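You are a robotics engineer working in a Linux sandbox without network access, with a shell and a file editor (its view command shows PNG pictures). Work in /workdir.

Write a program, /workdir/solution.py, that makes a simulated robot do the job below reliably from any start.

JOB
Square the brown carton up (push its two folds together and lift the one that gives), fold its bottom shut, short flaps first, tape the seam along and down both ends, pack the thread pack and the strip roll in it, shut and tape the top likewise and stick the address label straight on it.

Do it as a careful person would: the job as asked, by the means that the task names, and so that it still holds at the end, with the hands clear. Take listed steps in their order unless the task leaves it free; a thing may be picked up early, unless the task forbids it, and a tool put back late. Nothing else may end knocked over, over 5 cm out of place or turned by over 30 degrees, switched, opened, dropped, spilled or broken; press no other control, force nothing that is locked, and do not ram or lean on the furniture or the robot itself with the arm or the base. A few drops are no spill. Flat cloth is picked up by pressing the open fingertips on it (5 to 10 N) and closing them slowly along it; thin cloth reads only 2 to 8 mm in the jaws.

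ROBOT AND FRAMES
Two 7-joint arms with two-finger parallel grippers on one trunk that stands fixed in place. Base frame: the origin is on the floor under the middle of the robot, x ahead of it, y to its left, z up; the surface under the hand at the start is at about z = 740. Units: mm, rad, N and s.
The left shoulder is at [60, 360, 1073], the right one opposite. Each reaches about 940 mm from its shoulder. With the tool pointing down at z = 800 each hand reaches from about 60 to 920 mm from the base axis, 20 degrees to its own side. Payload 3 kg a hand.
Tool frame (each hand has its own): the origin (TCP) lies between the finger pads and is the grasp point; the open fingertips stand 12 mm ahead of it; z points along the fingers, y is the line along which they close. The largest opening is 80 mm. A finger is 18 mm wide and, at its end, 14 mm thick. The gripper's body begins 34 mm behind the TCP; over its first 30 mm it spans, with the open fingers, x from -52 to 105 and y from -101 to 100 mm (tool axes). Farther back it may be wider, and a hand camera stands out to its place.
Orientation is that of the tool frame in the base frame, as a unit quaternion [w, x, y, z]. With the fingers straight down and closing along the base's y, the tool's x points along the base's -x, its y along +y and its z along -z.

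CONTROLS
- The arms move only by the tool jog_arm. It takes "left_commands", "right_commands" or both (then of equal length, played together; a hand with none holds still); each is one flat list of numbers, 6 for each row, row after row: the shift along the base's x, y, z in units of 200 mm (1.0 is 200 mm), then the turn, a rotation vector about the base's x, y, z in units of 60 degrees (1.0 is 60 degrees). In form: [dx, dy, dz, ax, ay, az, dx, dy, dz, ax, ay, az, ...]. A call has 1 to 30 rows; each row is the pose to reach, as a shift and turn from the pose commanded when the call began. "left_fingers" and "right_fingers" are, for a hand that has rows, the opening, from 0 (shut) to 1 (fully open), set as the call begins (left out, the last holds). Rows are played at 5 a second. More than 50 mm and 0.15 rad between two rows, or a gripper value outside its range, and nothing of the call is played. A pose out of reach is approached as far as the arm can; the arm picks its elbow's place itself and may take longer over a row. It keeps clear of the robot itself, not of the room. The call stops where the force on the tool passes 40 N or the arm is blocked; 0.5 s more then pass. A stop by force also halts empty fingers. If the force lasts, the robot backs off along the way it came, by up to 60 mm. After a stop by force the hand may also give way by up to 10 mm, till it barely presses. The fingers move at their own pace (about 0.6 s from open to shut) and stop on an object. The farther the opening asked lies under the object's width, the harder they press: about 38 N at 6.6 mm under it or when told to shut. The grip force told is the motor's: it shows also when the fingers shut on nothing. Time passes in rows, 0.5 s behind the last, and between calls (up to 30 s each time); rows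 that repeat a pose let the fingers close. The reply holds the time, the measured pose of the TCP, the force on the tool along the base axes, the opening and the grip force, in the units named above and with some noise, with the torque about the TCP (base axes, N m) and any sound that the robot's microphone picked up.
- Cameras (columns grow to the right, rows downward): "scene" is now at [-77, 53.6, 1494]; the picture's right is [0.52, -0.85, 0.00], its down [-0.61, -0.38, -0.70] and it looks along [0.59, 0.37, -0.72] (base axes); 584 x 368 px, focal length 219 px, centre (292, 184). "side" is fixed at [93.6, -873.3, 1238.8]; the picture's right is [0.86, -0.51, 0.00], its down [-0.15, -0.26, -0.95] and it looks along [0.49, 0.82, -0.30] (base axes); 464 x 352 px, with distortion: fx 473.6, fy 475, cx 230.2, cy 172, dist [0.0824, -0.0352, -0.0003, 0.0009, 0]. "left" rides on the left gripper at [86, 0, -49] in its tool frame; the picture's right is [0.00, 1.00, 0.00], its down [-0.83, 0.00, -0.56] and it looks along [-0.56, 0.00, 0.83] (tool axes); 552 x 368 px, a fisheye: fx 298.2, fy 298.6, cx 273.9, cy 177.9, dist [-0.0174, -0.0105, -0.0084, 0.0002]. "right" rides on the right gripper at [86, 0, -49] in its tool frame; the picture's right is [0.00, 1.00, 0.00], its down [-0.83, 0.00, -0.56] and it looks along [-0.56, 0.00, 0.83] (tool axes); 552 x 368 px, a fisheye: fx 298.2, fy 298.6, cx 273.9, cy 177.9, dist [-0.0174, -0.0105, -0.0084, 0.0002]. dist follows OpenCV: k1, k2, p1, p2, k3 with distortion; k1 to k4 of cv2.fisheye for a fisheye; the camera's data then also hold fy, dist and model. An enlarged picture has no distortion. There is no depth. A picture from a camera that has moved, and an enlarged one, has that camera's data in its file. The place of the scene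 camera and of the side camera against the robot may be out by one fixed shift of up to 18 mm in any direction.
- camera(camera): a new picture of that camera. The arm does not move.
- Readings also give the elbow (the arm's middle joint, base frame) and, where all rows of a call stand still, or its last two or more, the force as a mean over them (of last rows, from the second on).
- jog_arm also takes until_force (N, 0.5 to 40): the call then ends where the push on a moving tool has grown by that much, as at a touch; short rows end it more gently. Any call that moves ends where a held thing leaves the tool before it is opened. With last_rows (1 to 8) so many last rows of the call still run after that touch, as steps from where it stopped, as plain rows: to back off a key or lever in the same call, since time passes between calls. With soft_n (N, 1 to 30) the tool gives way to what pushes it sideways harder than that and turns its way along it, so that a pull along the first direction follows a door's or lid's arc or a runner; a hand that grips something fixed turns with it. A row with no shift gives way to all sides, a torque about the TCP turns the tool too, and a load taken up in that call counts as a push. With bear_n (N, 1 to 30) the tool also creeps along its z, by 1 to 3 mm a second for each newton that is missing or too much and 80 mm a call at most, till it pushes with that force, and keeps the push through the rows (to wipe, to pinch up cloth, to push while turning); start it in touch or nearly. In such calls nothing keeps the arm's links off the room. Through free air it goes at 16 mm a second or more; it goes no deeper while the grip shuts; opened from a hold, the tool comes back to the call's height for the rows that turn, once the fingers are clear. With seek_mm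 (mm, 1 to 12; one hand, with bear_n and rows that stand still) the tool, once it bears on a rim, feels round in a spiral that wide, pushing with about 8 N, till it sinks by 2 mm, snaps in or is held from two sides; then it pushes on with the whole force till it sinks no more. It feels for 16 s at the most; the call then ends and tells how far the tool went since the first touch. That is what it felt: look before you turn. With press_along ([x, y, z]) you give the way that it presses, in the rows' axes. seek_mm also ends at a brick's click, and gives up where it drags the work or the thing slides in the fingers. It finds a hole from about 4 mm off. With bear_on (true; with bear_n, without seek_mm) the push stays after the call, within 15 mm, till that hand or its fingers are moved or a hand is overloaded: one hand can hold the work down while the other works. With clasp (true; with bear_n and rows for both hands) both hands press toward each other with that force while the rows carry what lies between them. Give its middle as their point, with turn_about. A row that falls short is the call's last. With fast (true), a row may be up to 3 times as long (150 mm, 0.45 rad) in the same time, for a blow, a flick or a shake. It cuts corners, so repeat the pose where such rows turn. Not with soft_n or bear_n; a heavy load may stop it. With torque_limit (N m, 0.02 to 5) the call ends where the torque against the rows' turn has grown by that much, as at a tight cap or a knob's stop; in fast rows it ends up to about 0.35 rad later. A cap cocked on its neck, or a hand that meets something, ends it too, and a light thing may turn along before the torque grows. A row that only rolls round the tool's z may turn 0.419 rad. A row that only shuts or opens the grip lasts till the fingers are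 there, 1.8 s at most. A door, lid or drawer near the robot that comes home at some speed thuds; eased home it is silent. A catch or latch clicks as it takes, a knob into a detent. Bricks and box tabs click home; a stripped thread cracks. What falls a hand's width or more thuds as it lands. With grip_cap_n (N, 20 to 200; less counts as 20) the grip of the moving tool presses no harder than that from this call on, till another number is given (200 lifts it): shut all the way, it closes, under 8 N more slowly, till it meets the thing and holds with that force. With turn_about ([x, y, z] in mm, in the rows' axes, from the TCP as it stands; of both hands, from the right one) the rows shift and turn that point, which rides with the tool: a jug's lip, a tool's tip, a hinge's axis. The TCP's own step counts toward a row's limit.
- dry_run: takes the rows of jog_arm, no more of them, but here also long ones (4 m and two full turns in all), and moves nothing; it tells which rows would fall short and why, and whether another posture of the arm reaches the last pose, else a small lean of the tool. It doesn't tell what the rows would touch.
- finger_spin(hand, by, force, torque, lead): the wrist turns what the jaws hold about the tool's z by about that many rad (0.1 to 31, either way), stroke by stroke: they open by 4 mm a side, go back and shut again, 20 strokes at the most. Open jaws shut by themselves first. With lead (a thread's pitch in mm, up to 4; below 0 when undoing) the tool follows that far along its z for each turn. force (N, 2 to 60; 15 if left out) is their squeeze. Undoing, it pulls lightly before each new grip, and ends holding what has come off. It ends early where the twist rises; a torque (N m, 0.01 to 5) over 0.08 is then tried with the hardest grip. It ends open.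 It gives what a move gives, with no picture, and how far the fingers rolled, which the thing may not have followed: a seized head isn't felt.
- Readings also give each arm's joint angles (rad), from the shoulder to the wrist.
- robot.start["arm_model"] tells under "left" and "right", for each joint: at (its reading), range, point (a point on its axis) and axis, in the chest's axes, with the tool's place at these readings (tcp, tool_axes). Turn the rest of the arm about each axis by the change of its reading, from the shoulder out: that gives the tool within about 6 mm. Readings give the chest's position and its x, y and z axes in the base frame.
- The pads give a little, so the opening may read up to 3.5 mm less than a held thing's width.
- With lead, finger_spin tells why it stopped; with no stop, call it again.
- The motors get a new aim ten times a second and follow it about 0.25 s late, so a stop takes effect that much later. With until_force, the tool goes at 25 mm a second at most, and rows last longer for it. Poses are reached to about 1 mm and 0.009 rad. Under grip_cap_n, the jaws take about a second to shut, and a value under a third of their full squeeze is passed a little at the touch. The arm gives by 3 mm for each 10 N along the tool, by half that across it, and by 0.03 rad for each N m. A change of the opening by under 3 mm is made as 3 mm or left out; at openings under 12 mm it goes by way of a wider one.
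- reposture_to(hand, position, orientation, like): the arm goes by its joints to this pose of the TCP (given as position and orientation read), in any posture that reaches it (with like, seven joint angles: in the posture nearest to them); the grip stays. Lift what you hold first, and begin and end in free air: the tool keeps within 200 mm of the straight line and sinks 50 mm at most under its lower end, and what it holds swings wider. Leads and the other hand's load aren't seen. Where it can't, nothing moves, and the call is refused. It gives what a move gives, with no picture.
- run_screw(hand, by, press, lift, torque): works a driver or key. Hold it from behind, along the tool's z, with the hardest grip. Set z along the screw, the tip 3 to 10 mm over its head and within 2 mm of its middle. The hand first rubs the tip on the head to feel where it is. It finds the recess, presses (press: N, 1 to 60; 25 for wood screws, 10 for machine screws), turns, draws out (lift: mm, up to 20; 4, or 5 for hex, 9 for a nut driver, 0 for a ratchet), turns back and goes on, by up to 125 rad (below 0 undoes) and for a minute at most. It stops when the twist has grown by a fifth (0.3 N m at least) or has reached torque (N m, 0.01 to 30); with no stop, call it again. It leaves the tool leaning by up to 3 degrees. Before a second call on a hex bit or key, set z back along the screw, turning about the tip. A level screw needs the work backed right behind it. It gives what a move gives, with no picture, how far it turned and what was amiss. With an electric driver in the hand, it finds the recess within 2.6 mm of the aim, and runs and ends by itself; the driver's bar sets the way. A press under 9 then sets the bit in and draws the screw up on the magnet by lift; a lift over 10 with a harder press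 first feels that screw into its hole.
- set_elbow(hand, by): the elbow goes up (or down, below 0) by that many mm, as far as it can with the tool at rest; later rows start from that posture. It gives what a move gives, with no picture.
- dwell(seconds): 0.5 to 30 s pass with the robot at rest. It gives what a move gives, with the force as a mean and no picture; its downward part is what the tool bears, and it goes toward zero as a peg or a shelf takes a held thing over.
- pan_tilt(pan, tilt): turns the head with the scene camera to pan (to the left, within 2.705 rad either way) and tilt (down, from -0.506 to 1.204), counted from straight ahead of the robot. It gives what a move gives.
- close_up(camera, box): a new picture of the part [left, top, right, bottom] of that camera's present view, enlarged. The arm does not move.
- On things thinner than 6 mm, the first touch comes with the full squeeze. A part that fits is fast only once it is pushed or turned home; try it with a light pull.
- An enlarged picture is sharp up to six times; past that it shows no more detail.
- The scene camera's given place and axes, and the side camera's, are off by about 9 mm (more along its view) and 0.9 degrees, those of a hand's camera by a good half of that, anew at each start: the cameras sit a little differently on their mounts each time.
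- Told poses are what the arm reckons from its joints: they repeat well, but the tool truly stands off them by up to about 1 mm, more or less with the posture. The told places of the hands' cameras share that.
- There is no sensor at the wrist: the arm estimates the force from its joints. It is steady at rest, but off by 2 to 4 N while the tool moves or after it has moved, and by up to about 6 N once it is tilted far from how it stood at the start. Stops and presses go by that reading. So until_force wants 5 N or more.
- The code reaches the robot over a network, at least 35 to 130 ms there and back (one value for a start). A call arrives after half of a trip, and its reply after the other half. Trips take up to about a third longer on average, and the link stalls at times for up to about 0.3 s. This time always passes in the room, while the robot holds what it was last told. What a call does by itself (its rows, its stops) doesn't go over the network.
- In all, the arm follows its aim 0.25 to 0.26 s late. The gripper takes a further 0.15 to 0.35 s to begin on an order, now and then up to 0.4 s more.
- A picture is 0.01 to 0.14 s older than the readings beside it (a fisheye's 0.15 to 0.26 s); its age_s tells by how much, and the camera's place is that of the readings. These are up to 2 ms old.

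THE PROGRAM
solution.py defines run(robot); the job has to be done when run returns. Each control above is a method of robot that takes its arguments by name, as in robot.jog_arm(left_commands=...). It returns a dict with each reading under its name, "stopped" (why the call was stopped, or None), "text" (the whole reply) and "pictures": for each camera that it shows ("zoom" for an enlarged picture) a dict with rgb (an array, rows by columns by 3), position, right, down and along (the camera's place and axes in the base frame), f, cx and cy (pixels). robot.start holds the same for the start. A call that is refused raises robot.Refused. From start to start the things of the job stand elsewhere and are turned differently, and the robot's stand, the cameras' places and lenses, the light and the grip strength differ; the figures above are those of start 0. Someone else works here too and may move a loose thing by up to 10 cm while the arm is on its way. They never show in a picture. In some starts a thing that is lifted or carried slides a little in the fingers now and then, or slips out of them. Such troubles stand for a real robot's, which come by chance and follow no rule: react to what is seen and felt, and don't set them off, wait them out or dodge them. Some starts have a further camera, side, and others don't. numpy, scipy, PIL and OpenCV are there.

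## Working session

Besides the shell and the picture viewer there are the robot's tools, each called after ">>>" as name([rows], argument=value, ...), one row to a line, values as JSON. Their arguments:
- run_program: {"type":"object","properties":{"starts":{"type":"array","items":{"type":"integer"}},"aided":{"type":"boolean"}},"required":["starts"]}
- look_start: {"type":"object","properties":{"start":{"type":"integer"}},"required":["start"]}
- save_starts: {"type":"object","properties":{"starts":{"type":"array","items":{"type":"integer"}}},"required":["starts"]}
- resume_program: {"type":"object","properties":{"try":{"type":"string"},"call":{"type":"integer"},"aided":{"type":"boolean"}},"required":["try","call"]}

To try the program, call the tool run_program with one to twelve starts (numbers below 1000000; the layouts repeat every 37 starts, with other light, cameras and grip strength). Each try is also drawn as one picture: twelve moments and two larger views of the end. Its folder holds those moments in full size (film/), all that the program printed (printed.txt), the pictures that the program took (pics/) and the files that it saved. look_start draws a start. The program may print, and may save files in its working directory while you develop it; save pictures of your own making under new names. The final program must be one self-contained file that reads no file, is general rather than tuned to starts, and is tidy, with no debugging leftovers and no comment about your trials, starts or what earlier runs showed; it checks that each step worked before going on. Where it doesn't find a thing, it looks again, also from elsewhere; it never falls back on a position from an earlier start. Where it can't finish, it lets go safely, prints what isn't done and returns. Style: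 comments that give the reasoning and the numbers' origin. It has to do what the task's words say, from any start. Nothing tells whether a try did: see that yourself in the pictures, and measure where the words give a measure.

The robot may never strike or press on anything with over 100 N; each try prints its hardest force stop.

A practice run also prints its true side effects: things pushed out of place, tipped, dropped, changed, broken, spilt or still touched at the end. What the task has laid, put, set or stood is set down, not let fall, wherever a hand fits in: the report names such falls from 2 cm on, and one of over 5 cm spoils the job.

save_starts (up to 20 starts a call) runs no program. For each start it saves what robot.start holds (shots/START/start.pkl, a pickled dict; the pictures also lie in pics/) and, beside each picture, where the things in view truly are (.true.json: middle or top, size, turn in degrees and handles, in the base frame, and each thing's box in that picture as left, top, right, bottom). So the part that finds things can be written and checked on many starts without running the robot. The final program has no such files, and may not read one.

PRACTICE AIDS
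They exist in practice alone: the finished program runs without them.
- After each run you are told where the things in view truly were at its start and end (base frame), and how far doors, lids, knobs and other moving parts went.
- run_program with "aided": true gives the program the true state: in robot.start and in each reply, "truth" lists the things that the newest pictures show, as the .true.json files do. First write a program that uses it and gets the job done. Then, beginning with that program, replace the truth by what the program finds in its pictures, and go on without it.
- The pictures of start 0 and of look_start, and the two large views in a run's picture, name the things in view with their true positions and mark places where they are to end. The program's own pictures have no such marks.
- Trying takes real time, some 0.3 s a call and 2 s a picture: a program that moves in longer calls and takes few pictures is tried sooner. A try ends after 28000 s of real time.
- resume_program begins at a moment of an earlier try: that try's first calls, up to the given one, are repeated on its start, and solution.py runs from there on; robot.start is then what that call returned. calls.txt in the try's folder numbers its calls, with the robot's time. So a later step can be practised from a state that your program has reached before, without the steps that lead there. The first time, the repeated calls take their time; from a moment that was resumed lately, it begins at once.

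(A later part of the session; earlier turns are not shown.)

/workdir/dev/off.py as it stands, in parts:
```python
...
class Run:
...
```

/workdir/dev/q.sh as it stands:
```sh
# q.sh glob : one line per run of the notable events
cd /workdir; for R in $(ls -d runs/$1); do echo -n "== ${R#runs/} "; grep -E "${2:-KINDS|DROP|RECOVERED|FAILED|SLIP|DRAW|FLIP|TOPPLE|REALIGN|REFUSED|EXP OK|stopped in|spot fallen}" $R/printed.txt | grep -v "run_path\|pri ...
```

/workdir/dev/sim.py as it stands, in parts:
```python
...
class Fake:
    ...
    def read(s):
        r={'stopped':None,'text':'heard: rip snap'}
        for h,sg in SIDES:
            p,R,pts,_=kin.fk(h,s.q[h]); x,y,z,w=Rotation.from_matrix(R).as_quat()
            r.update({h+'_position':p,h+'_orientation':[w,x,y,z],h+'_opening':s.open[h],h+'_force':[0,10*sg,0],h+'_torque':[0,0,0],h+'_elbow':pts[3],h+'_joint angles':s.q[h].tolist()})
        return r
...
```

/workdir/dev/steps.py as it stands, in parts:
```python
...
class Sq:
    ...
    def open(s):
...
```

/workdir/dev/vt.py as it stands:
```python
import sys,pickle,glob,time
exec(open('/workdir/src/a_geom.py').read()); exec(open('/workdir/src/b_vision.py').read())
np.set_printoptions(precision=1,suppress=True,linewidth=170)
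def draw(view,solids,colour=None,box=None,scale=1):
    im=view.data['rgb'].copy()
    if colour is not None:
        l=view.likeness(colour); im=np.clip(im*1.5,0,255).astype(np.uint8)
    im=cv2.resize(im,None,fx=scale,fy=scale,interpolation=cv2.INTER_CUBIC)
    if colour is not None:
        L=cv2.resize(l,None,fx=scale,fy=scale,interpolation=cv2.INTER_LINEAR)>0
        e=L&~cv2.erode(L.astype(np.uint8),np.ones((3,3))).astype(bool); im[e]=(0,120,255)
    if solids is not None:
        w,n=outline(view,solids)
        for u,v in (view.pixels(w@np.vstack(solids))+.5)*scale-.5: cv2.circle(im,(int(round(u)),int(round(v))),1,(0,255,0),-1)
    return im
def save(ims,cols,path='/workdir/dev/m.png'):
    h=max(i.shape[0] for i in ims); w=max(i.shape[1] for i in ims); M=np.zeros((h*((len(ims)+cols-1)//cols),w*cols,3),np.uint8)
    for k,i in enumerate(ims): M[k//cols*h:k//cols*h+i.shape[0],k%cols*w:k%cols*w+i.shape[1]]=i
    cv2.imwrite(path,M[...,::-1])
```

```bash
cd /workdir; sh dev/q.sh "120_*" "FAILED|SLIP|DRAW|REFUSED|passed its" 900; grep -H " label \[[^]]*\] [01]\.[0-9]* *$" runs/120_*/printed.txt | grep -v survey | cut -c6-70
```

```text
== 120_start1003  #425 SLIP left [635 410 907] [ 0 -0 -1] after 5 s|

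== 120_start1004  #411 SLIP left [648 351 821 ] [-0 0 -1] after 4 s| #440 SLIP left [647 353 900] [ 0 -0 -1] after 5 s| #539 SLIP right [ 658 -85 1092] [-0 1 0] after 31 s| #664 SLIP right [ 519 -314 897] [-0 -0 -0] after 116 s|

== 120_start1007 
== 120_start1017  #470 SLIP right [ 686 -285 858] [-0 -0 -0] after 6 s|

== 120_start1020  #342 SLIP right [ 522 -276 898] [-0 0 -0] after 115 s|

== 120_start1023  #408 SLIP left [ 608 111 1004] [ 0 0 -1] after 9 s| #445 DRAW thread pack [612 109 58] | #453 DRAW thread pack [650 111 58] | #504 SLIP left [ 538 218 1004] [ 0 -0 -1] after 9 s| #522 DRAW strip roll [540 218 -0 ] |FAILED pack the strip roll the strip roll can't be picked up @ 615|

== 120_start2000  #258 SLIP right [ 500 -311 943] [-0 0 -0] after 13 s| #289 SLIP right [ 523 -396 897] [-0 0 -0] after 11 s| #604 SLIP right [ 523 -393 897 ] [-0 0 -0] after 113 s|

== 120_start2001  #514 SLIP right [ 656 -190 1119] [0 1 0] after 107 s| #553 SLIP right [ 500 -245 1048 ] [ 0 0 -0] after 20 s|

== 120_start2008  #446 jog_arm heard: thud | stopped in row 8 (left hand): the force on the tool passed its limit at 40 N | #448 SLIP right [ 666 55 1056] [-0 1 0] after 27 s| #542 SLIP right [ 499 -358 967] [ 0 1 -0] after 12 s|

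== 120_start2011 
== 120_start2016  #261 SLIP right [ 629 -253 1069] [-0 1 -0] after 15 s| #484 SLIP left [731 446 958] [ 0 0 -1] after 6 s|

== 120_start2024 
120_start1003/printed.txt:  #637 label [ 6.   1.6 -0.8] 1.0 
120_start1004/printed.txt:  #773 label [ 1.6  0.9 -0.7] 1.0 
120_start1007/printed.txt:  #607 label [ 0.6  0.8 -0.6] 1.0 
120_start1017/printed.txt:  #639 label [ 2.   1.3 -0.4] 1.0 
120_start1020/printed.txt:  #666 label [ 3.9  3.1 -0.2] 1.0 
120_start2000/printed.txt:  #713 label [ 1.   2.8 -0.4] 0.9714285
120_start2001/printed.txt:  #654 label [2.3 0.8 0. ] 0.9904761904
120_start2008/printed.txt:  #740 label [ 1.4  1.  -0.1] 1.0 
120_start2011/printed.txt:  #619 label [ 2.9  2.3 -0.4] 1.0 
120_start2016/printed.txt:  #696 label [ 2.5 -1.1  0. ] 1.0 
120_start2024/printed.txt:  #727 label [0.3 3.4 0.3] 1.0 
```

```bash
cd /workdir; sed -n '/#40[0-9] /,$p' runs/120_start1023/printed.txt | grep -v '^ *$' | cut -c1-135 | sed 's/lie\([0-9]\) tiltNone/L\1/; s/ || C.*//' | head -50; python3 - <<'E'
exec(open('/workdir/dev/off.py').read())
R=Run('120_start1023'); ns=[n for n in R.pic if 405<n<560]; print([(n,R.pic[n][1][0]) for n in ns])
E
```

```text
  #401 spot thread pack [683.2 170.   -0.3] L0 share 0.86 
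  #406 POSTURE left [-0.0, -0.03, 0.61, 2.31, 0.02, 0.86, 0.59] [0.281, 0.23, 0.152, 1.948, -0.044, 0.967, -1.297]
  #406 reposture_to heard: thud | stopped (left hand): the held thing left the tool; the commanded pose is now the measured one
  #408 SLIP left [ 608.9  111.9 1004.1] [ 0.  0. -1.] after 9.8 s
  #412 inside 0 [0. 0. 0.] 
  #420 measured [451.   59.9  -0.    0.7   0.6 -52.5 -53.4] 0.94 found [ 2.1 -0.8 -0. ] 
  #426 spot thread pack None L0 share 0.24 
  #431 survey thread pack [602. 123.  15.] 0.082492724 
  #441 survey thread pack [614. 114.  60.] 0.7181941 
  #445 spot thread pack [612.  109.9  58.3] L0 share 0.26 
  #445 DRAW thread pack [612.  109.9  58.3] 
  #453 spot thread pack [650.2 111.6  58.6] L0 share 0.47 
  #453 DRAW thread pack [650.2 111.6  58.6] 
  #461 spot thread pack [683.1  93.4  58.3] L0 share 0.40 
  #465 spot thread pack [683.2  90.2  57.4] L0 share 0.62 
  #472 in [-0.6  0.1  4.1] 
  #479 inside 3280 [ 49.3   5.4 797. ] 
  #487 measured [464.5  87.3 -26.4  -0.9   0.9 -52.5 -53.9] 0.94 found [3.5 4.6 1.4] 
STEP 9 pack the strip roll @ 487 t=931 ey 360
  #493 spot strip roll [600.3 420.1   4.3] L0 share 1.00 
  #497 spot strip roll [600.2 420.5   3.4] L0 share 0.99 
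  #502 POSTURE left [0.0, -0.2, 0.62, 2.47, 0.16, 0.84, -3.1] [0.222, -0.058, 0.063, 2.323, 0.016, 0.878, -1.749]
  #502 reposture_to heard: thud | stopped (left hand): the held thing left the tool; the commanded pose is now the measured one
  #504 SLIP left [ 538.9  218.4 1004.4] [ 0. -0. -1.] after 9.4 s
  #508 inside 0 [0. 0. 0.] 
  #516 measured [464.7  87.2 -26.5  -0.8   0.7 -53.1 -54.2] 0.94 found [ 1.8 -0.9  0. ] 
  #522 spot strip roll [540.9 218.1  -0. ] L0 share 0.09 
  #522 DRAW strip roll [540.9 218.1  -0. ] 
  #530 spot strip roll [562.2 255.2   0.2] L0 share 0.18 
  #534 spot strip roll [563.9 255.6   2.2] L0 share 0.56 
  #540 spot strip roll [562.7 255.3  -0.4] L0 share 0.31 
  #544 spot strip roll [564.6 255.2   1.1] L0 share 0.57 
  #550 spot strip roll [563.3 255.   -0.1] L0 share 0.28 
  #554 spot strip roll [564.5 255.2   2.4] L0 share 0.56 
  #560 spot strip roll [562.9 255.1   0.4] L0 share 0.31 
  #564 spot strip roll [564.9 255.4   3.5] L0 share 0.59 
  #570 spot strip roll [562.8 255.2   0.2] L0 share 0.30 
  #574 spot strip roll [564.7 255.3   2.6] L0 share 0.61 
  #580 spot strip roll [563.  255.1   0.3] L0 share 0.30 
  #584 spot strip roll [564.6 255.6   2.9] L0 share 0.61 
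  #590 spot strip roll [563.1 255.1   0.2] L0 share 0.29 
  #594 spot strip roll [564.6 255.6   2.7] L0 share 0.62 
  #600 spot strip roll [562.8 255.   -0.2] L0 share 0.32 
  #604 spot strip roll [564.7 255.1   1.3] L0 share 0.60 
  #610 spot strip roll [563.3 255.   -0. ] L0 share 0.31 
  #614 spot strip roll [565.3 254.8   2.2] L0 share 0.59 
Traceback (most recent call last):
  File "solution.py", line 1830, in run
    step()
    ~~~~^^
[(412, 'l'), (418, 'l'), (420, 'r'), (426, 'l'), (431, 's'), (436, 's'), (439, 'l'), (441, 'r'), (445, 'l'), (453, 'l'), (461, 'l'), (465, 'l'), (479, 'l'), (485, 'l'), (487, 'r'), (493, 'l'), (497, 'l'), (508, 'l'), (514, 'l'), (516, 'r'), (522, 'l'), (530, 'l'), (534, 'l'), (540, 'l'), (544, 'l'), (550, 'l'), (554, 'l')]
```

```bash
cd /workdir; ls; wc -l src/*.py; sed -n 1,140p src/f_job.py
```

```text
dev
pics
runs
shots
solution.py
src
start0
   68 src/a_geom.py
  209 src/b_vision.py
   87 src/c_things.py
  267 src/d_arms.py
   41 src/e_plan.py
 1060 src/f_job.py
 1732 total

# ---------------------------------------------------------------- the job

BOTH = (LEFT, RIGHT)
GOODS = (PACK, ROLL)
WRIST = {LEFT: (-185, 95), RIGHT: (-110, 200)}      # the yaws that each hand can take, fingers down
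LEFT_YAWS = range(-180, 91, 15)
TRIES = 10      # for each step in which a thing may slip out or be moved
PLAY = 18       # the jaws open this much wider than the thing
GUN_READY = gun_pose(vec(100, -250, 980), -25)      # upright beside the work place
FINGER_ROOM = block((-24, 24), (-55, 55), (0,))
BY_LEAFLET = (CELLS[..., 0] > 690) & (CELLS[..., 1] > -310)     # the leaflet stands somewhere behind the work place
CARTON_PLAN = block((-HALF_LONG, HALF_LONG), (-HALF_WIDE, HALF_WIDE), (0,))
IN_THE_OPEN = vec(500, -300)        # with its roll here, the hand gets at a fallen gun from any side


class Job:
    def __init__(self, robot):
        self.arms = Arms(robot)
        self.cameras = {name: Camera() for name in ("scene", *BOTH)}
        self.where = {}         # thing: where it was last seen
        self.lie = {thing: thing.lies[0] for thing in THINGS}
        self.fallen = {FALLEN_GUN}      # things that have slipped out, and so may lie otherwise
        self.held = {}          # hand: thing
        self.bench = None       # the work place
        self.carton = None      # the opened carton's place
        self.middle = None      # the height of its middle while it is taped
        self.wall = None        # y of the wall on the left
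        self.packed = None      # where in the carton the last packed thing lies
        self.home = {}          # thing: its place, and the hand's position and yaw, to put it back

    def steps(self):
        return [("draw the flat carton to the work place", self.lay_out),
                ("square the carton up", self.square_up),
                ("stand it bottom up", self.stand_up),
                ("fold the bottom's short flaps", self.fold_bottom_ends),
                ("fold the bottom's long flaps", self.fold_bottom_sides),
                ("tape the bottom", lambda: self.seal(ON_FLAPS)),
                ("turn the carton upright", self.turn_over),
                ("spread the top's long flaps", self.spread),
                ("pack the thread pack", lambda: self.pack(PACK)),
                ("pack the strip roll", lambda: self.pack(ROLL)),
                ("fold the top shut", self.fold_top),
                ("tape the top", lambda: self.seal(ON_BOTTOM)),
                ("stick the label on", self.label)]

    # ------------------------------------------------------------ finding things

    def view(self, name):
        self.arms.call("dwell", seconds=0.5)        # a picture may be 0.26 s old
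        picture = self.arms.call("camera", camera=name)["pictures"][name]
        return View(picture, self.cameras[name], self.arms.opening(name) if name in BOTH else None)

    def lift_clear(self, hands):
        """Up to where a swing passes over all that is on the table."""
        self.arms.rise(hands, 860 if self.carton is None else 975)

    def rest(self, hands=BOTH):
        """Out of the other hand's way, and of the head's view of the table."""
        self.lift_clear(hands)
        for hand in hands:
            self.arms.hover(hand, vec(400, 360 * dict(SIDES)[hand], 1080))

    def lies(self, thing):
        return thing.lies if thing in self.fallen else thing.lies[:1]

    def outline_of(self, thing):
        return footprint(self.lie[thing].solids, [self.where[thing]])

    def survey(self, things, again=False):
        """Rough places from the head, whose mount may put them 60 mm out; asked again, from the hands too."""
        self.arms.call("pan_tilt", pan=0.1 * again, tilt=0.85)
        self.rest()
        views = [self.view("scene")]
        if again:
            self.arms.move(pair((vec(560, 280, 1180), down())))
            views += [self.view(hand) for hand in BOTH]
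        for thing in things:
            middle, reach = ((660, 190), (340, 340)) if thing.hand == LEFT else ((620, -280), (380, 230))
            if again and thing is FALLEN_GUN:       # it may lie anywhere about the carton
                middle, reach = (600, -80), (400, 430)
            place, mark = max((search(v, thing.colour, lie.solids, vec(*middle), vec(*reach), lie.yaws, lie.plate)
                               for v in views for lie in self.lies(thing)), key=lambda found: found[1])
            if mark > 0.3:
                self.where[thing] = place
            dbg(self, "survey", thing.name, place, mark)

    def spot(self, thing, reach):
        """The thing's place in a new picture of its hand, near where it was last seen, or None."""
        view = self.view(thing.hand)

        def match(lie):
            place = self.where[thing]
            yaws = np.add(lie.yaws, place[2] * (thing is GUN))      # its reds alone don't tell head from tail
            for span in (reach, 20) if reach else ():
                place, mark = search(view, thing.colour, lie.solids, place, span, yaws, lie.plate)
                if mark < 0.25:
                    return -1, None, lie
            if lie.plate is None:
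                place, mark = fit([view], thing.colour, rigid(lie.solids), place, (20, 20, 10), (10, 6, 4, 4))
            return mark, place, lie

        share, place, lie = max(map(match, self.lies(thing) if reach else [self.lie[thing]]), key=lambda found: found[0])
        if share < (0.4 if view.camera.mount.any() else 0):        # till the mount is known, no outline fits well
            return None
        self.lie[thing] = lie
        if thing is FLAT:
            # The slots between the upper layer's flaps, 30 left of the middle, tell which way round it lies.
            slots = [block(np.r_[-105:-55:5, 60:110:5], (y - 6, y - 3, y, y + 3, y + 6), (750,)) for y in (30, -30)]
            light = [sample(view.light, view.pixels(placed(s, place))[None]).reshape(-1, 5) for s in slots]
            depth = [np.mean(rows.max(1) - rows.min(1)) for rows in light]
            place[2] = wrap(place[2] + 180 * (depth[1] > depth[0]) + 45) - 45
        self.where[thing] = place
        return place

    def find(self, thing):
        """Looks at the thing from above till it is seen where it was expected. The gun is looked at from its
        tail; fallen, it may have bounced far, and is looked for from the right, where the carton hides least."""
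        for attempt in range(8):
            if thing not in self.where:
                self.survey([thing], again=attempt > 1)
                continue
            guess = self.where[thing]
            yaw = {GUN: guess[2], FALLEN_GUN: 90}.get(thing, 0)
            self.lift_clear([thing.hand])
            self.arms.hover(thing.hand, placed(vec(-thing.back, 0, thing.look_height), (*guess[:2], yaw)), yaw)
            self.arms.grip(thing.hand, 80)
            place = self.spot(thing, 200 if thing is FALLEN_GUN else 130)
            if place is None:
                del self.where[thing]
            elif np.linalg.norm((place - guess)[:2]) < 35:
                return place
        raise Trouble(f"the {thing.name} isn't to be seen")

    def still_at(self, thing, place, tolerance):
        seen = self.spot(thing, reach=0)
        return seen is not None and np.linalg.norm((seen - place)[:2]) < tolerance

    def overview(self):
        """Looks over the table from high up. Gives its bare cells, and where its front edge and the wall are."""
```

```bash
cd /workdir; sed -n 140,420p src/f_job.py
```

```text
        """Looks over the table from high up. Gives its bare cells, and where its front edge and the wall are."""
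        self.lift_clear([LEFT])
        self.arms.hover(LEFT, vec(380, 250, 1230))
        view = self.view(LEFT)
        red, blue, light, seen = view.from_above(
            np.dstack([view.red, view.blue, view.light, view.usable]), CELLS, TABLE).transpose(2, 0, 1)
        xs, ys, seen = CELLS[:, 0, 0], CELLS[0, :, 1], seen > 0.99
        # Shadows on the table are down to -0.45 in light and -0.12 in blue; the floor is darker still.
        bare = seen & (np.abs(red) < 0.12) & (np.abs(blue) < 0.19) & (light > -0.65) & (light < 0.33)
        floor = (seen & (light < -0.7))[:, np.abs(ys - 100) < 150].mean(1) > 0.6
        # The wall is less blue than the table, and dark at its foot.
        across = np.median((blue + 0.3 * light)[np.abs(xs - 600) < 200], axis=0)
        fall = (across[:-3] - across[3:]) * (ys[:-3] > 480)
        return cv2.medianBlur(np.uint8(bare), 3) > 0, xs[floor & (xs < 400)].max(initial=0), ys[fall.argmax() + 1]

    def calibrate(self, flat):
        """Each hand sees the flat carton from three sides; only the true mounts make all six views agree."""
        views = []
        for hand, side in SIDES:
            self.arms.grip(hand, 80)
            for yaw in (0, -50 * side, -100 * side):
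                self.arms.hover(hand, placed(vec(-FLAT.back, 0, FLAT.look_height), (*flat[:2], yaw)), yaw)
                views.append(self.view(hand))
            self.rest([hand])

        def shape(numbers):
            self.cameras[LEFT].mount, self.cameras[RIGHT].mount = numbers[3:9], numbers[9:]
            return rigid(FLAT.solids)(numbers[:3])

        before = np.r_[flat, self.cameras[LEFT].mount, self.cameras[RIGHT].mount]
        numbers, share = fit(views, brown, shape, before, (15, 15, 4, *(5, 5, 10, 0.6, 0.6, 0.6) * 2))
        shape(numbers if share > 0.6 else before)
        if share > 0.6:
            self.where[FLAT] = numbers[:3]
        return share > 0.6

    def measure(self, top, shape, guess, doubt):
        """Both hands look at the carton from either side, and its place is fitted along with the further
        numbers of shape(place, numbers), which are returned."""
        poses = pair((vec(0, 114, top + 230), down(-90)))
        self.arms.rise(BOTH, top + 130)
        for hand, side in SIDES:
            self.arms.hover(hand, placed(poses[hand][0] + 40 * side * Y, (*self.carton[:2], 0)), -90 * side)
        for attempt in range(2):
            self.arms.move(poses, at=(*self.carton[:2], 25 * attempt), fingers=80)
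            views = [self.view(hand) for hand in BOTH]
            # It needn't be where it was left.
            found, _ = search(views[0], brown, shape((0, 0, 0), guess), self.carton, 160, self.carton[2] + np.arange(-45, 46, 5))
            numbers, share = max((fit(views, card, lambda n: shape(n[:3], n[3:]), (*place, *guess), (15, 15, 8, *doubt))
                                  for place in (self.carton, found)), key=lambda fitted: fitted[1])
            dbg(self, "measured", numbers, "%.2f" % share, "found", found - numbers[:3])
            if share > 0.6:
                self.carton = numbers[:3]
                return numbers[3:]
        raise Trouble("the carton doesn't look as it should")

    def measure_flaps(self, middle, short, long, hidden=False):
        """The angles of the two short and the two long flaps on top, which should be about as given."""
        return self.measure(middle + LONG_HINGE + FLAP, lambda place, flaps: standing(middle, place, flaps),
                            (short, short, long, long), (1, 1, 15, 15) if hidden else (15,) * 4)

    def measure_shut(self, middle):
        self.measure(middle + LONG_HINGE + FLAP, lambda place, _: standing(middle, place, [90] * 4), (), ())

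    # ------------------------------------------------------------ picking and placing

    def room(self, thing):
        """Each cell's distance from what is in the way of the fingers, and of the hand's body."""
        low = footprint(FEEDER, [self.where[LABEL]]) if LABEL in self.where else footprint([], [])
        for other in GOODS:
            if other is not thing and other in self.where:
                low |= self.outline_of(other)
        high = CELLS[..., 1] > self.wall
        if self.carton is not None:
            high |= footprint([block((-108, 108), (-135, 135), (0,))], [self.carton])
        return distance(low), distance(high)

    def roomiest(self, thing, spots, opening):
        """Of these places (x, y, yaw) for the left hand, the one with most room, and whether it fits there."""
        def gaps(spot):
            return [min(room[footprint(part, [spot])].min(), enough) for room, part, enough in parts]

        parts = list(zip(self.room(thing), hand_solids(opening), (12, 20)))
        best = max(spots, key=lambda spot: sum(gaps(spot)) - abs(spot[2] + 15) / 40)
        return best, min(gaps(best)) > 0

    def grip_on(self, thing, place):
        """The hand's place for gripping it, and whether there is room for that."""
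        lie = self.lie[thing]
        if thing is GUN:
            return (*placed(GUN_GRIP * X, place)[:2], place[2]), True
        yaws = [yaw for yaw in place[2] + np.arange(-360, 361, 180) if WRIST[LEFT][0] < yaw < WRIST[LEFT][1]]
        # The pack is gripped 15 off its middle, so that it reaches under the far short flap.
        return self.roomiest(thing, [(*placed(-15 * (thing is PACK) * X, (*place[:2], yaw))[:2], yaw)
                                     for yaw in (yaws if len(lie.yaws) > 1 else LEFT_YAWS)], lie.width + PLAY)

    def draw_out(self, thing, place):
        """It has been moved too near something else, so the shut fingers press on it with 7 N and draw it away."""
        arms, solids, room = self.arms, self.lie[thing].solids, np.minimum(*self.room(thing))
        goal = max((place + 40 * vec(cos(a), sin(a), 0) for a in range(0, 360, 30)),
                   key=lambda p: room[footprint(solids, [p])].min() * (1 + 3 * self.grip_on(thing, p)[1]))
        (x, y, yaw), _ = self.roomiest(thing, [(*place[:2], yaw) for yaw in LEFT_YAWS], 0)
        height = max(s[:, 2].max() for s in solids) + 9.5
        arms.hover(LEFT, vec(x, y, height + 180), yaw)
        arms.go(LEFT, (vec(x, y, height + 25), None), fingers=0)
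        arms.go(LEFT, (vec(x, y, height), None), (vec(*goal[:2], height), None), step=5)
        self.where[thing] = goal

    def take(self, thing):
        """Picks it up and holds it just over the table. It may be moved while the hand is on its way, so
        the hand looks again just over it, and the jaws must read the right width."""
        arms, hand = self.arms, thing.hand
        for attempt in range(TRIES):
            if thing is GUN and GUN in self.fallen:
                self.right_gun()
            place = self.find(thing)
            (x, y, yaw), fits = self.grip_on(thing, place)
            if not fits and attempt < 4:
                dbg(self, "DRAW", thing.name, place)
                self.draw_out(thing, place)
                continue
            position, width = vec(x, y, self.lie[thing].grip), self.lie[thing].width
            arms.hover(hand, position + 190 * Z, yaw)
            arms.go(hand, (position + 55 * Z, None), fingers=width + PLAY)
            if not self.still_at(thing, place, 6 + attempt / 2):
                continue
            if arms.go(hand, (position, None), step=8, until_force=10):
                continue
            # The goods are light and soft; the gun needs all the grip there is.
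            if abs(arms.grip(hand, 0, grip_cap_n=200 if thing is GUN else 20) - width) < 3:
                self.held[hand] = thing
                if thing is not GUN or GUN not in self.home:
                    self.home[thing] = place, position, yaw
                lifting = gun_lifting(vec(x, y, yaw)) if thing is GUN else [(position + 25 * Z, None)]
                if self.carry(hand, *lifting, step=12, turn=4):
                    return place, position, yaw
            arms.grip(hand, 80)
        raise Trouble(f"the {thing.name} can't be picked up")

    def keeps(self, hand, motion):
        """Moves with the held thing. False if it has slipped out."""
        arms, thing, trouble = self.arms, self.held[hand], None
        least = self.lie[thing].width - 6
        try:
            motion()
        except Trouble as stop:
            trouble = stop
        if trouble or arms.opening(hand) < least:
            # Empty fingers may have been halted, and each move is stopped till they have shut.
            arms.call("jog_arm", **{hand + "_commands": [0.0] * 6, hand + "_fingers": 0})
            arms.call("dwell", seconds=1.5)
        if arms.opening(hand) < least:
            del self.held[hand]
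            self.fallen.add(thing)
            self.where[thing] = vec(*arms.pose(hand)[0][:2], 0)
        elif trouble:
            raise trouble
        return hand in self.held

    def carry(self, hand, *poses, **options):
        return self.keeps(hand, lambda: self.arms.go(hand, *poses, **options))

    def carry_over(self, hand, position, yaw):
        return self.keeps(hand, lambda: self.arms.hover(hand, position, yaw))

    def set_down(self, hand):
        """Lowers the held thing onto the table and lets go. False if it slipped out before."""
        arms, lie = self.arms, self.lie[self.held[hand]]
        x, y, z = arms.aim[hand][0]
        done = (self.carry(hand, (vec(x, y, min(z, lie.grip + 20)), None), step=25)
                and self.carry(hand, (vec(x, y, lie.grip - 2), None), step=4, until_force=6))
        if done:
            del self.held[hand]
            arms.grip(hand, lie.width + PLAY)
        arms.rise([hand], lie.grip + 60)
        return done

    def put_back(self, hand):
        """Brings the held thing to where it came from, picking it up again if it slips out on the way."""
        thing = self.held[hand]
        for _ in range(TRIES):
            place, position, yaw = self.home[thing]
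            if thing is GUN:
                over = (self.carry(hand, *gun_route(self.where[GUN], (*position[:2], yaw)), step=30)
                        and self.carry(hand, *gun_lifting(vec(*position[:2], yaw))[::-1], step=12, turn=4))
            else:
                over = (self.carry(hand, (vec(*self.arms.aim[hand][0][:2], 990), None), step=25)
                        and self.carry_over(hand, position + 200 * Z, yaw))
            if over and self.set_down(hand):
                self.where[thing] = place
                return
            self.take(thing)
        raise Trouble(f"the {thing.name} keeps slipping out")

    def clear(self, zones):
        """Sets goods that lie in the first of the zones aside, out of all the zones if there is room."""
        moved = False
        for thing in GOODS:
            for _ in range(TRIES):
                if not (self.outline_of(thing) & zones[0]).any():
                    break
                target = self.free_place(thing, self.overview()[0], zones)
                if target is None:
                    break
                place, position, yaw = self.take(thing)
                spin = wrap(target[2] + 45, 180) - 45 - yaw
                end = placed(position - vec(*place[:2], 0), (*target[:2], spin))
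                if self.carry(LEFT, (position + 190 * Z, None), step=25) and self.carry_over(LEFT, end + 190 * Z, yaw + spin):
                    self.set_down(LEFT)
                    self.where[thing] = vec(*target[:2], wrap(place[2] + spin, 180))
                self.find(thing)
                moved = True
        return moved

    def free_place(self, thing, bare, zones):
        """The nearest bare place out of the zones, with room for the fingers around it."""
        here = self.where[thing]
        taken = ~(bare | (distance(self.outline_of(thing)) < 30)) | footprint(FEEDER, [self.where[LABEL]])
        for other in GOODS:
            if other is not thing:
                taken |= self.outline_of(other) | footprint([FINGER_ROOM], [self.where[other]])
        for count in range(len(zones), 0, -1):
            options = []
            for yaw in (0, -45, 45, -90):
                own = footprint(self.lie[thing].solids, [(*CELLS[20, 20], yaw)])[:41, :41]
                gripped = own | footprint([FINGER_ROOM], [(*CELLS[20, 20], yaw)])[:41, :41]
                blocked = (cv2.dilate(np.uint8(distance(taken) < 12), np.uint8(gripped))
                           | cv2.dilate(np.uint8(distance(np.any(zones[:count], axis=0)) < 8), np.uint8(own))) > 0
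                blocked |= (CELLS[..., 1] > self.wall - 125) | (CELLS[..., 1] < self.bench[1]) | (CELLS[..., 0] > 820)
                cost = np.linalg.norm(CELLS - here[:2], axis=2) + abs(yaw) / 3 + 1e6 * blocked
                if not blocked.all():
                    options.append((cost.min(), (*CELLS[np.unravel_index(cost.argmin(), cost.shape)], yaw)))
            if options:
                return vec(*min(options)[1])
        return None

    # ------------------------------------------------------------ the flat carton

    def lay_out(self):
        """Draws the flat carton to where both hands get all round it, moving goods that are in the way."""
        arms = self.arms
        self.survey(THINGS)
        for hand in BOTH:
            self.view(hand)     # from rest a hand sees mostly table, which gives its camera's tint
        if not any(self.calibrate(self.find(FLAT)) for _ in range(3)):
            raise Trouble("the hands' pictures of the flat carton don't agree")
        _, edge, self.wall = self.overview()
        dbg(self, "edge", edge, "wall", self.wall)
        # Near enough for both hands to get behind the carton, and all of it on the table. Flat, it is laid
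        # 45 further left, which leaves the right hand room beside its wider flat shape.
        self.bench = vec(max(450, edge + 125), 60, 0)
        goal = self.bench + (0, 45, 0)
        # Where the left hand works low down, and where the carton's flaps would be in the way of picking.
        work = footprint([block((-300, 125), (-300, 310), (0,)), block((-300, 45), (0, 400), (0,)),
                          block((-300, 175), (-300, 180), (0,))], [self.bench])
        gun = self.find(GUN)
        self.rest([RIGHT])
        obstacles = footprint(GUN_BODY, [gun]) | footprint(FEEDER, [self.find(LABEL)])
        for thing in GOODS:
            self.find(thing)
        for _ in range(14):
            flat = self.find(FLAT)
            if np.linalg.norm((flat - goal)[:2]) < 10 and abs(flat[2]) < 3:
                self.clear([work])
                if self.calibrate(flat):
                    return
                continue
            route = drag_route(flat, goal, obstacles)
            if self.clear([distance(footprint(FLAT.solids, along(route))) < 12, work]):
                flat = route[0] = self.find(FLAT)
            # The wrists turn along with it, so at most by 40 degrees a stroke.
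            self.drag(route[:3] + [vec(*goal[:2], flat[2] - np.clip(flat[2], -40, 40))])
        raise Trouble("the flat carton doesn't follow the fingers")

    def drag(self, route):
        """Both hands aim 5 into the flat carton, which is some 12 N each, and draw it along the route."""
        arms, twist = self.arms, route[0][2] + (route[-1][2] - route[0][2]) / 2

        def pressing(place, height):
            poses = pair((vec(0, 70, height), down(-90)))
            return {hand: arms.absolute(pose, (*place[:2], place[2] - twist), None) for hand, pose in poses.items()}
```

```bash
cd /workdir; sed -n 560,700p src/f_job.py
```

```text
    def fold_bottom_ends(self):
        """The inner finger of each open hand pushes a short flap in and down past shut, so that it stays."""
        arms = self.arms

        def astride(out, up):
            return pair((vec(0, out + 40, ON_FLAPS + 60.5 + up), down()))

        for _ in range(2):
            across = self.carton - (0, 0, 90)
            arms.move(astride(140, 200), astride(130, 40), at=across, fingers=80, step=30)
            arms.move(*(astride(*p) for p in ((95, 38), (82, 33), (82, -26))), at=across, step=5)
            arms.move(*(astride(*p) for p in ((84, -30), (86, -33), (89, -35), (92, -36), (95, -36))), at=across, step=2, hold=10)
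            arms.move(astride(82, -15), astride(82, 30), at=across, step=10)
            arms.move(astride(82, 100), at=across)
            if self.measure_flaps(ON_FLAPS, 90, 0)[:2].min() > 65:
                return
        raise Trouble("the short flaps spring back")

    def fold_bottom_sides(self):
        """Turns the carton by one long flap till the seam points ahead, then folds both long flaps."""
        arms, start = self.arms, self.carton - (0, 0, 90)
        self.rest([LEFT])
        pinch = (vec(71.75, 0, ON_FLAPS + 99.5), down(90))
        arms.go(RIGHT, (pinch[0] + 75 * Z, pinch[1]), at=start, fingers=30)
        arms.go(RIGHT, pinch, at=start, step=15)
        if not 1.5 < arms.grip(RIGHT, 0) < 6:
            raise Trouble("the long flap isn't between the fingers")
        end = self.bench - (0, 0, 90)
        arms.go(RIGHT, *(arms.absolute(pinch, start + (end - start) * k, None) for k in np.arange(1, 10) / 9), hold=1)
        arms.grip(RIGHT, 30)
        arms.shift([RIGHT], 60 * Z, step=20)
        self.carton = self.bench.copy()
        self.measure_flaps(ON_FLAPS, 90, 0, hidden=True)
        for hand, pose in at_long_flaps(ON_FLAPS, 128, 160, 70).items():
            arms.swing(hand, pose, FOLDING, at=self.carton)
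        arms.move(at_long_flaps(ON_FLAPS, 38, 60, 70), at=self.carton, fingers=40)
        arms.move(*(at_long_flaps(ON_FLAPS, *folding(a, np.interp(a, (30, 80), (58, 42))), 70)
                    for a in (0, 20, 40, 55, 70, 80, 88)),
                  at_long_flaps(ON_FLAPS, -42, 8, 70), at=self.carton, step=4, hold=15)
        self.leave_flaps(ON_FLAPS)

    def leave_flaps(self, middle):
        """The long flaps spring back about half way; from there one hand can shut both."""
        self.arms.move(*(at_long_flaps(middle, *p, 70) for p in ((-27, 45), (28, 70), (110, 130))), at=self.carton, step=15)
        if self.measure_flaps(middle, 90, 45, hidden=True)[2:].min() < 28:
            raise Trouble("the long flaps spring back")

    def spread(self):
        """Bends the top's long flaps outward, to make room for the body of the hand that packs."""
        arms = self.arms
        over = spreading(0) + (-4, 0)
        for hand, pose in at_long_flaps(ON_BOTTOM, 100, 200, 45).items():
            arms.swing(hand, pose, FOLDING, at=self.carton)
        arms.move(at_long_flaps(ON_BOTTOM, *(over + (0, 60)), 45), at_long_flaps(ON_BOTTOM, *(over + (0, 25)), 45),
                  at=self.carton, fingers=40)
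        arms.move(*(at_long_flaps(ON_BOTTOM, *p, 45) for p in (over, *map(spreading, (0, 10, 20, 30, 45, 60, 75, 90, 100)))),
                  at=self.carton, step=5, hold=10)
        arms.move(*(at_long_flaps(ON_BOTTOM, *p, 45) for p in (*map(spreading, (90, 75, 60, 45)), (120, 120))),
                  at=self.carton, step=12)
        if self.measure_flaps(ON_BOTTOM, 0, -50)[2:].max() > -35:
            raise Trouble("the long flaps don't stay spread")

    def pack(self, thing):
        """The pack goes in at the far end and the roll at the other, each with the hand's camera towards
        the middle, where there is room for it. The hand's body stops at the rim, the goods 10 over the floor."""
        arms, low = self.arms, 805
        if thing is PACK:
            (x, y), yaw, inward = (25, 10), 0, 0
        else:
            x, y, _ = max(block((-44, 44), (-10, 10), (797,)), key=lambda p: np.linalg.norm(self.packed - p, axis=1).min())
            yaw, inward = -180 * (x < 0), -12 * np.sign(x)
        self.rest()
        for _ in range(TRIES):
            _, position, _ = self.take(thing)
            over = placed(vec(x + inward, y, low + 190), self.carton)
            if (self.carry(LEFT, (vec(*position[:2], over[2]), None), step=25)
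                    and self.carry_over(LEFT, over, yaw + self.carton[2])
                    and self.carry(LEFT, (vec(x + inward, y, low + 48), None), at=self.carton, step=15)
                    and self.carry(LEFT, (vec(x, y, low + 44), None), (vec(x, y, low), None), at=self.carton, step=4, hold=1)):
                dbg(self, "in", arms.force(LEFT))
                del self.held[LEFT]
                arms.grip(LEFT, self.lie[thing].width + 10)
                arms.go(LEFT, (vec(x, y, low + 44), None), (vec(x + inward, y, low + 50), None), at=self.carton, step=15)
            self.packed = self.look_inside(thing)
            if self.packed is not None:
                del self.where[thing]
                self.measure_flaps(ON_BOTTOM, 0, -55)
                return
            self.measure_flaps(ON_BOTTOM, 0, -55)
            self.rest()
        raise Trouble(f"the {thing.name} keeps slipping out")

    def look_inside(self, thing):
        """The places, in the carton's axes, that show the thing's colour in there; None if it isn't in."""
        self.arms.rise([LEFT], 995)
        self.arms.hover(LEFT, placed(vec(60, 0, 1000), self.carton), self.carton[2])
        self.arms.go(LEFT, (vec(53, 0, 990), rot(Y, 28) @ down()), at=self.carton, fingers=80)    # the camera looks down
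        view, cells = self.view(LEFT), block(range(-96, 97, 4), range(-68, 69, 4), (797,))
        seen = cells[sample(view.likeness(thing.colour), view.pixels(placed(cells, self.carton))[None])[0] > 0]
        dbg(self, "inside", 16 * len(seen), seen.sum(0) / max(len(seen), 1))
        return seen if len(seen) > 60 else None     # 1000 mm2, less than half the roll's end

    def fold_top(self):
        """The goods keep the short flaps from being bent past shut, so one hand holds them down while the
        other brings the first long flap over them."""
        arms, rim = self.arms, ON_BOTTOM + LONG_HINGE

        def astride(out, up):
            return {LEFT: (vec(out + 40, 0, rim + 10.5 + up), down(-90)), RIGHT: (vec(-out - 40, 0, rim + 10.5 + up), down(90))}

        def fold(hand):
            arms.swing(hand, at_long_flaps(ON_BOTTOM, 130, 150, 70)[hand], FOLDING, at=self.carton)
            arms.go(hand, *(at_long_flaps(ON_BOTTOM, *p, 70)[hand] for p in ((110, 60), (100, -8), folding(-80) - (0, 8))),
                    at=self.carton, fingers=50, step=15)
            arms.go(hand, *(at_long_flaps(ON_BOTTOM, *folding(a), 70)[hand]
                            for a in (-80, -70, -55, -40, -20, 0, 20, 40, 55, 70, 80)), at=self.carton, step=6, hold=1)

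        shut = at_long_flaps(ON_BOTTOM, *(folding(90, 42) - (0, 6)), 70)
        arms.move({LEFT: (vec(170, 114, rim + 200), None), RIGHT: (vec(-170, -114, rim + 200), None)},
                  astride(130, 130), astride(130, 40), at=self.carton, fingers=80)
        arms.move(*(astride(*p) for p in ((95, 38), (82, 33), (82, -13))), at=self.carton, step=5, hold=10)
        arms.move(astride(82, 30), astride(100, 90), at=self.carton, step=12)
        arms.go(RIGHT, (vec(-100, -250, rim + 190), None), at=self.carton)
        arms.go(LEFT, (vec(0, 40, rim + 110), None), (vec(0, 40, rim + 50), None), at=self.carton)
        arms.go(LEFT, (vec(0, 40, rim + 8), None), at=self.carton, step=5, hold=1)
        fold(RIGHT)
        arms.go(LEFT, (vec(0, 40, rim + 60), None), (vec(0, 220, rim + 200), None), at=self.carton, step=20)
        arms.go(RIGHT, shut[RIGHT], at=self.carton, step=3, hold=1)
        fold(LEFT)
        arms.move(shut, at=self.carton, step=3, hold=25)
        self.leave_flaps(ON_BOTTOM)

    # ------------------------------------------------------------ taping

    def hold_shut(self, top, x):
        """The left hand, open across the seam, presses both long flaps down with about 15 N."""
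        self.arms.hover(LEFT, placed(vec(x, 0, top + 120), self.carton), self.carton[2])
        self.arms.go(LEFT, (vec(x, 0, top + 65), None), at=self.carton, fingers=70)
        self.arms.go(LEFT, (vec(x, 0, top + 17), None), at=self.carton, step=5)
        self.arms.go(LEFT, (vec(x, 0, top + 5), None), at=self.carton, step=1.5, hold=1)    # shut flaps are stiff
```

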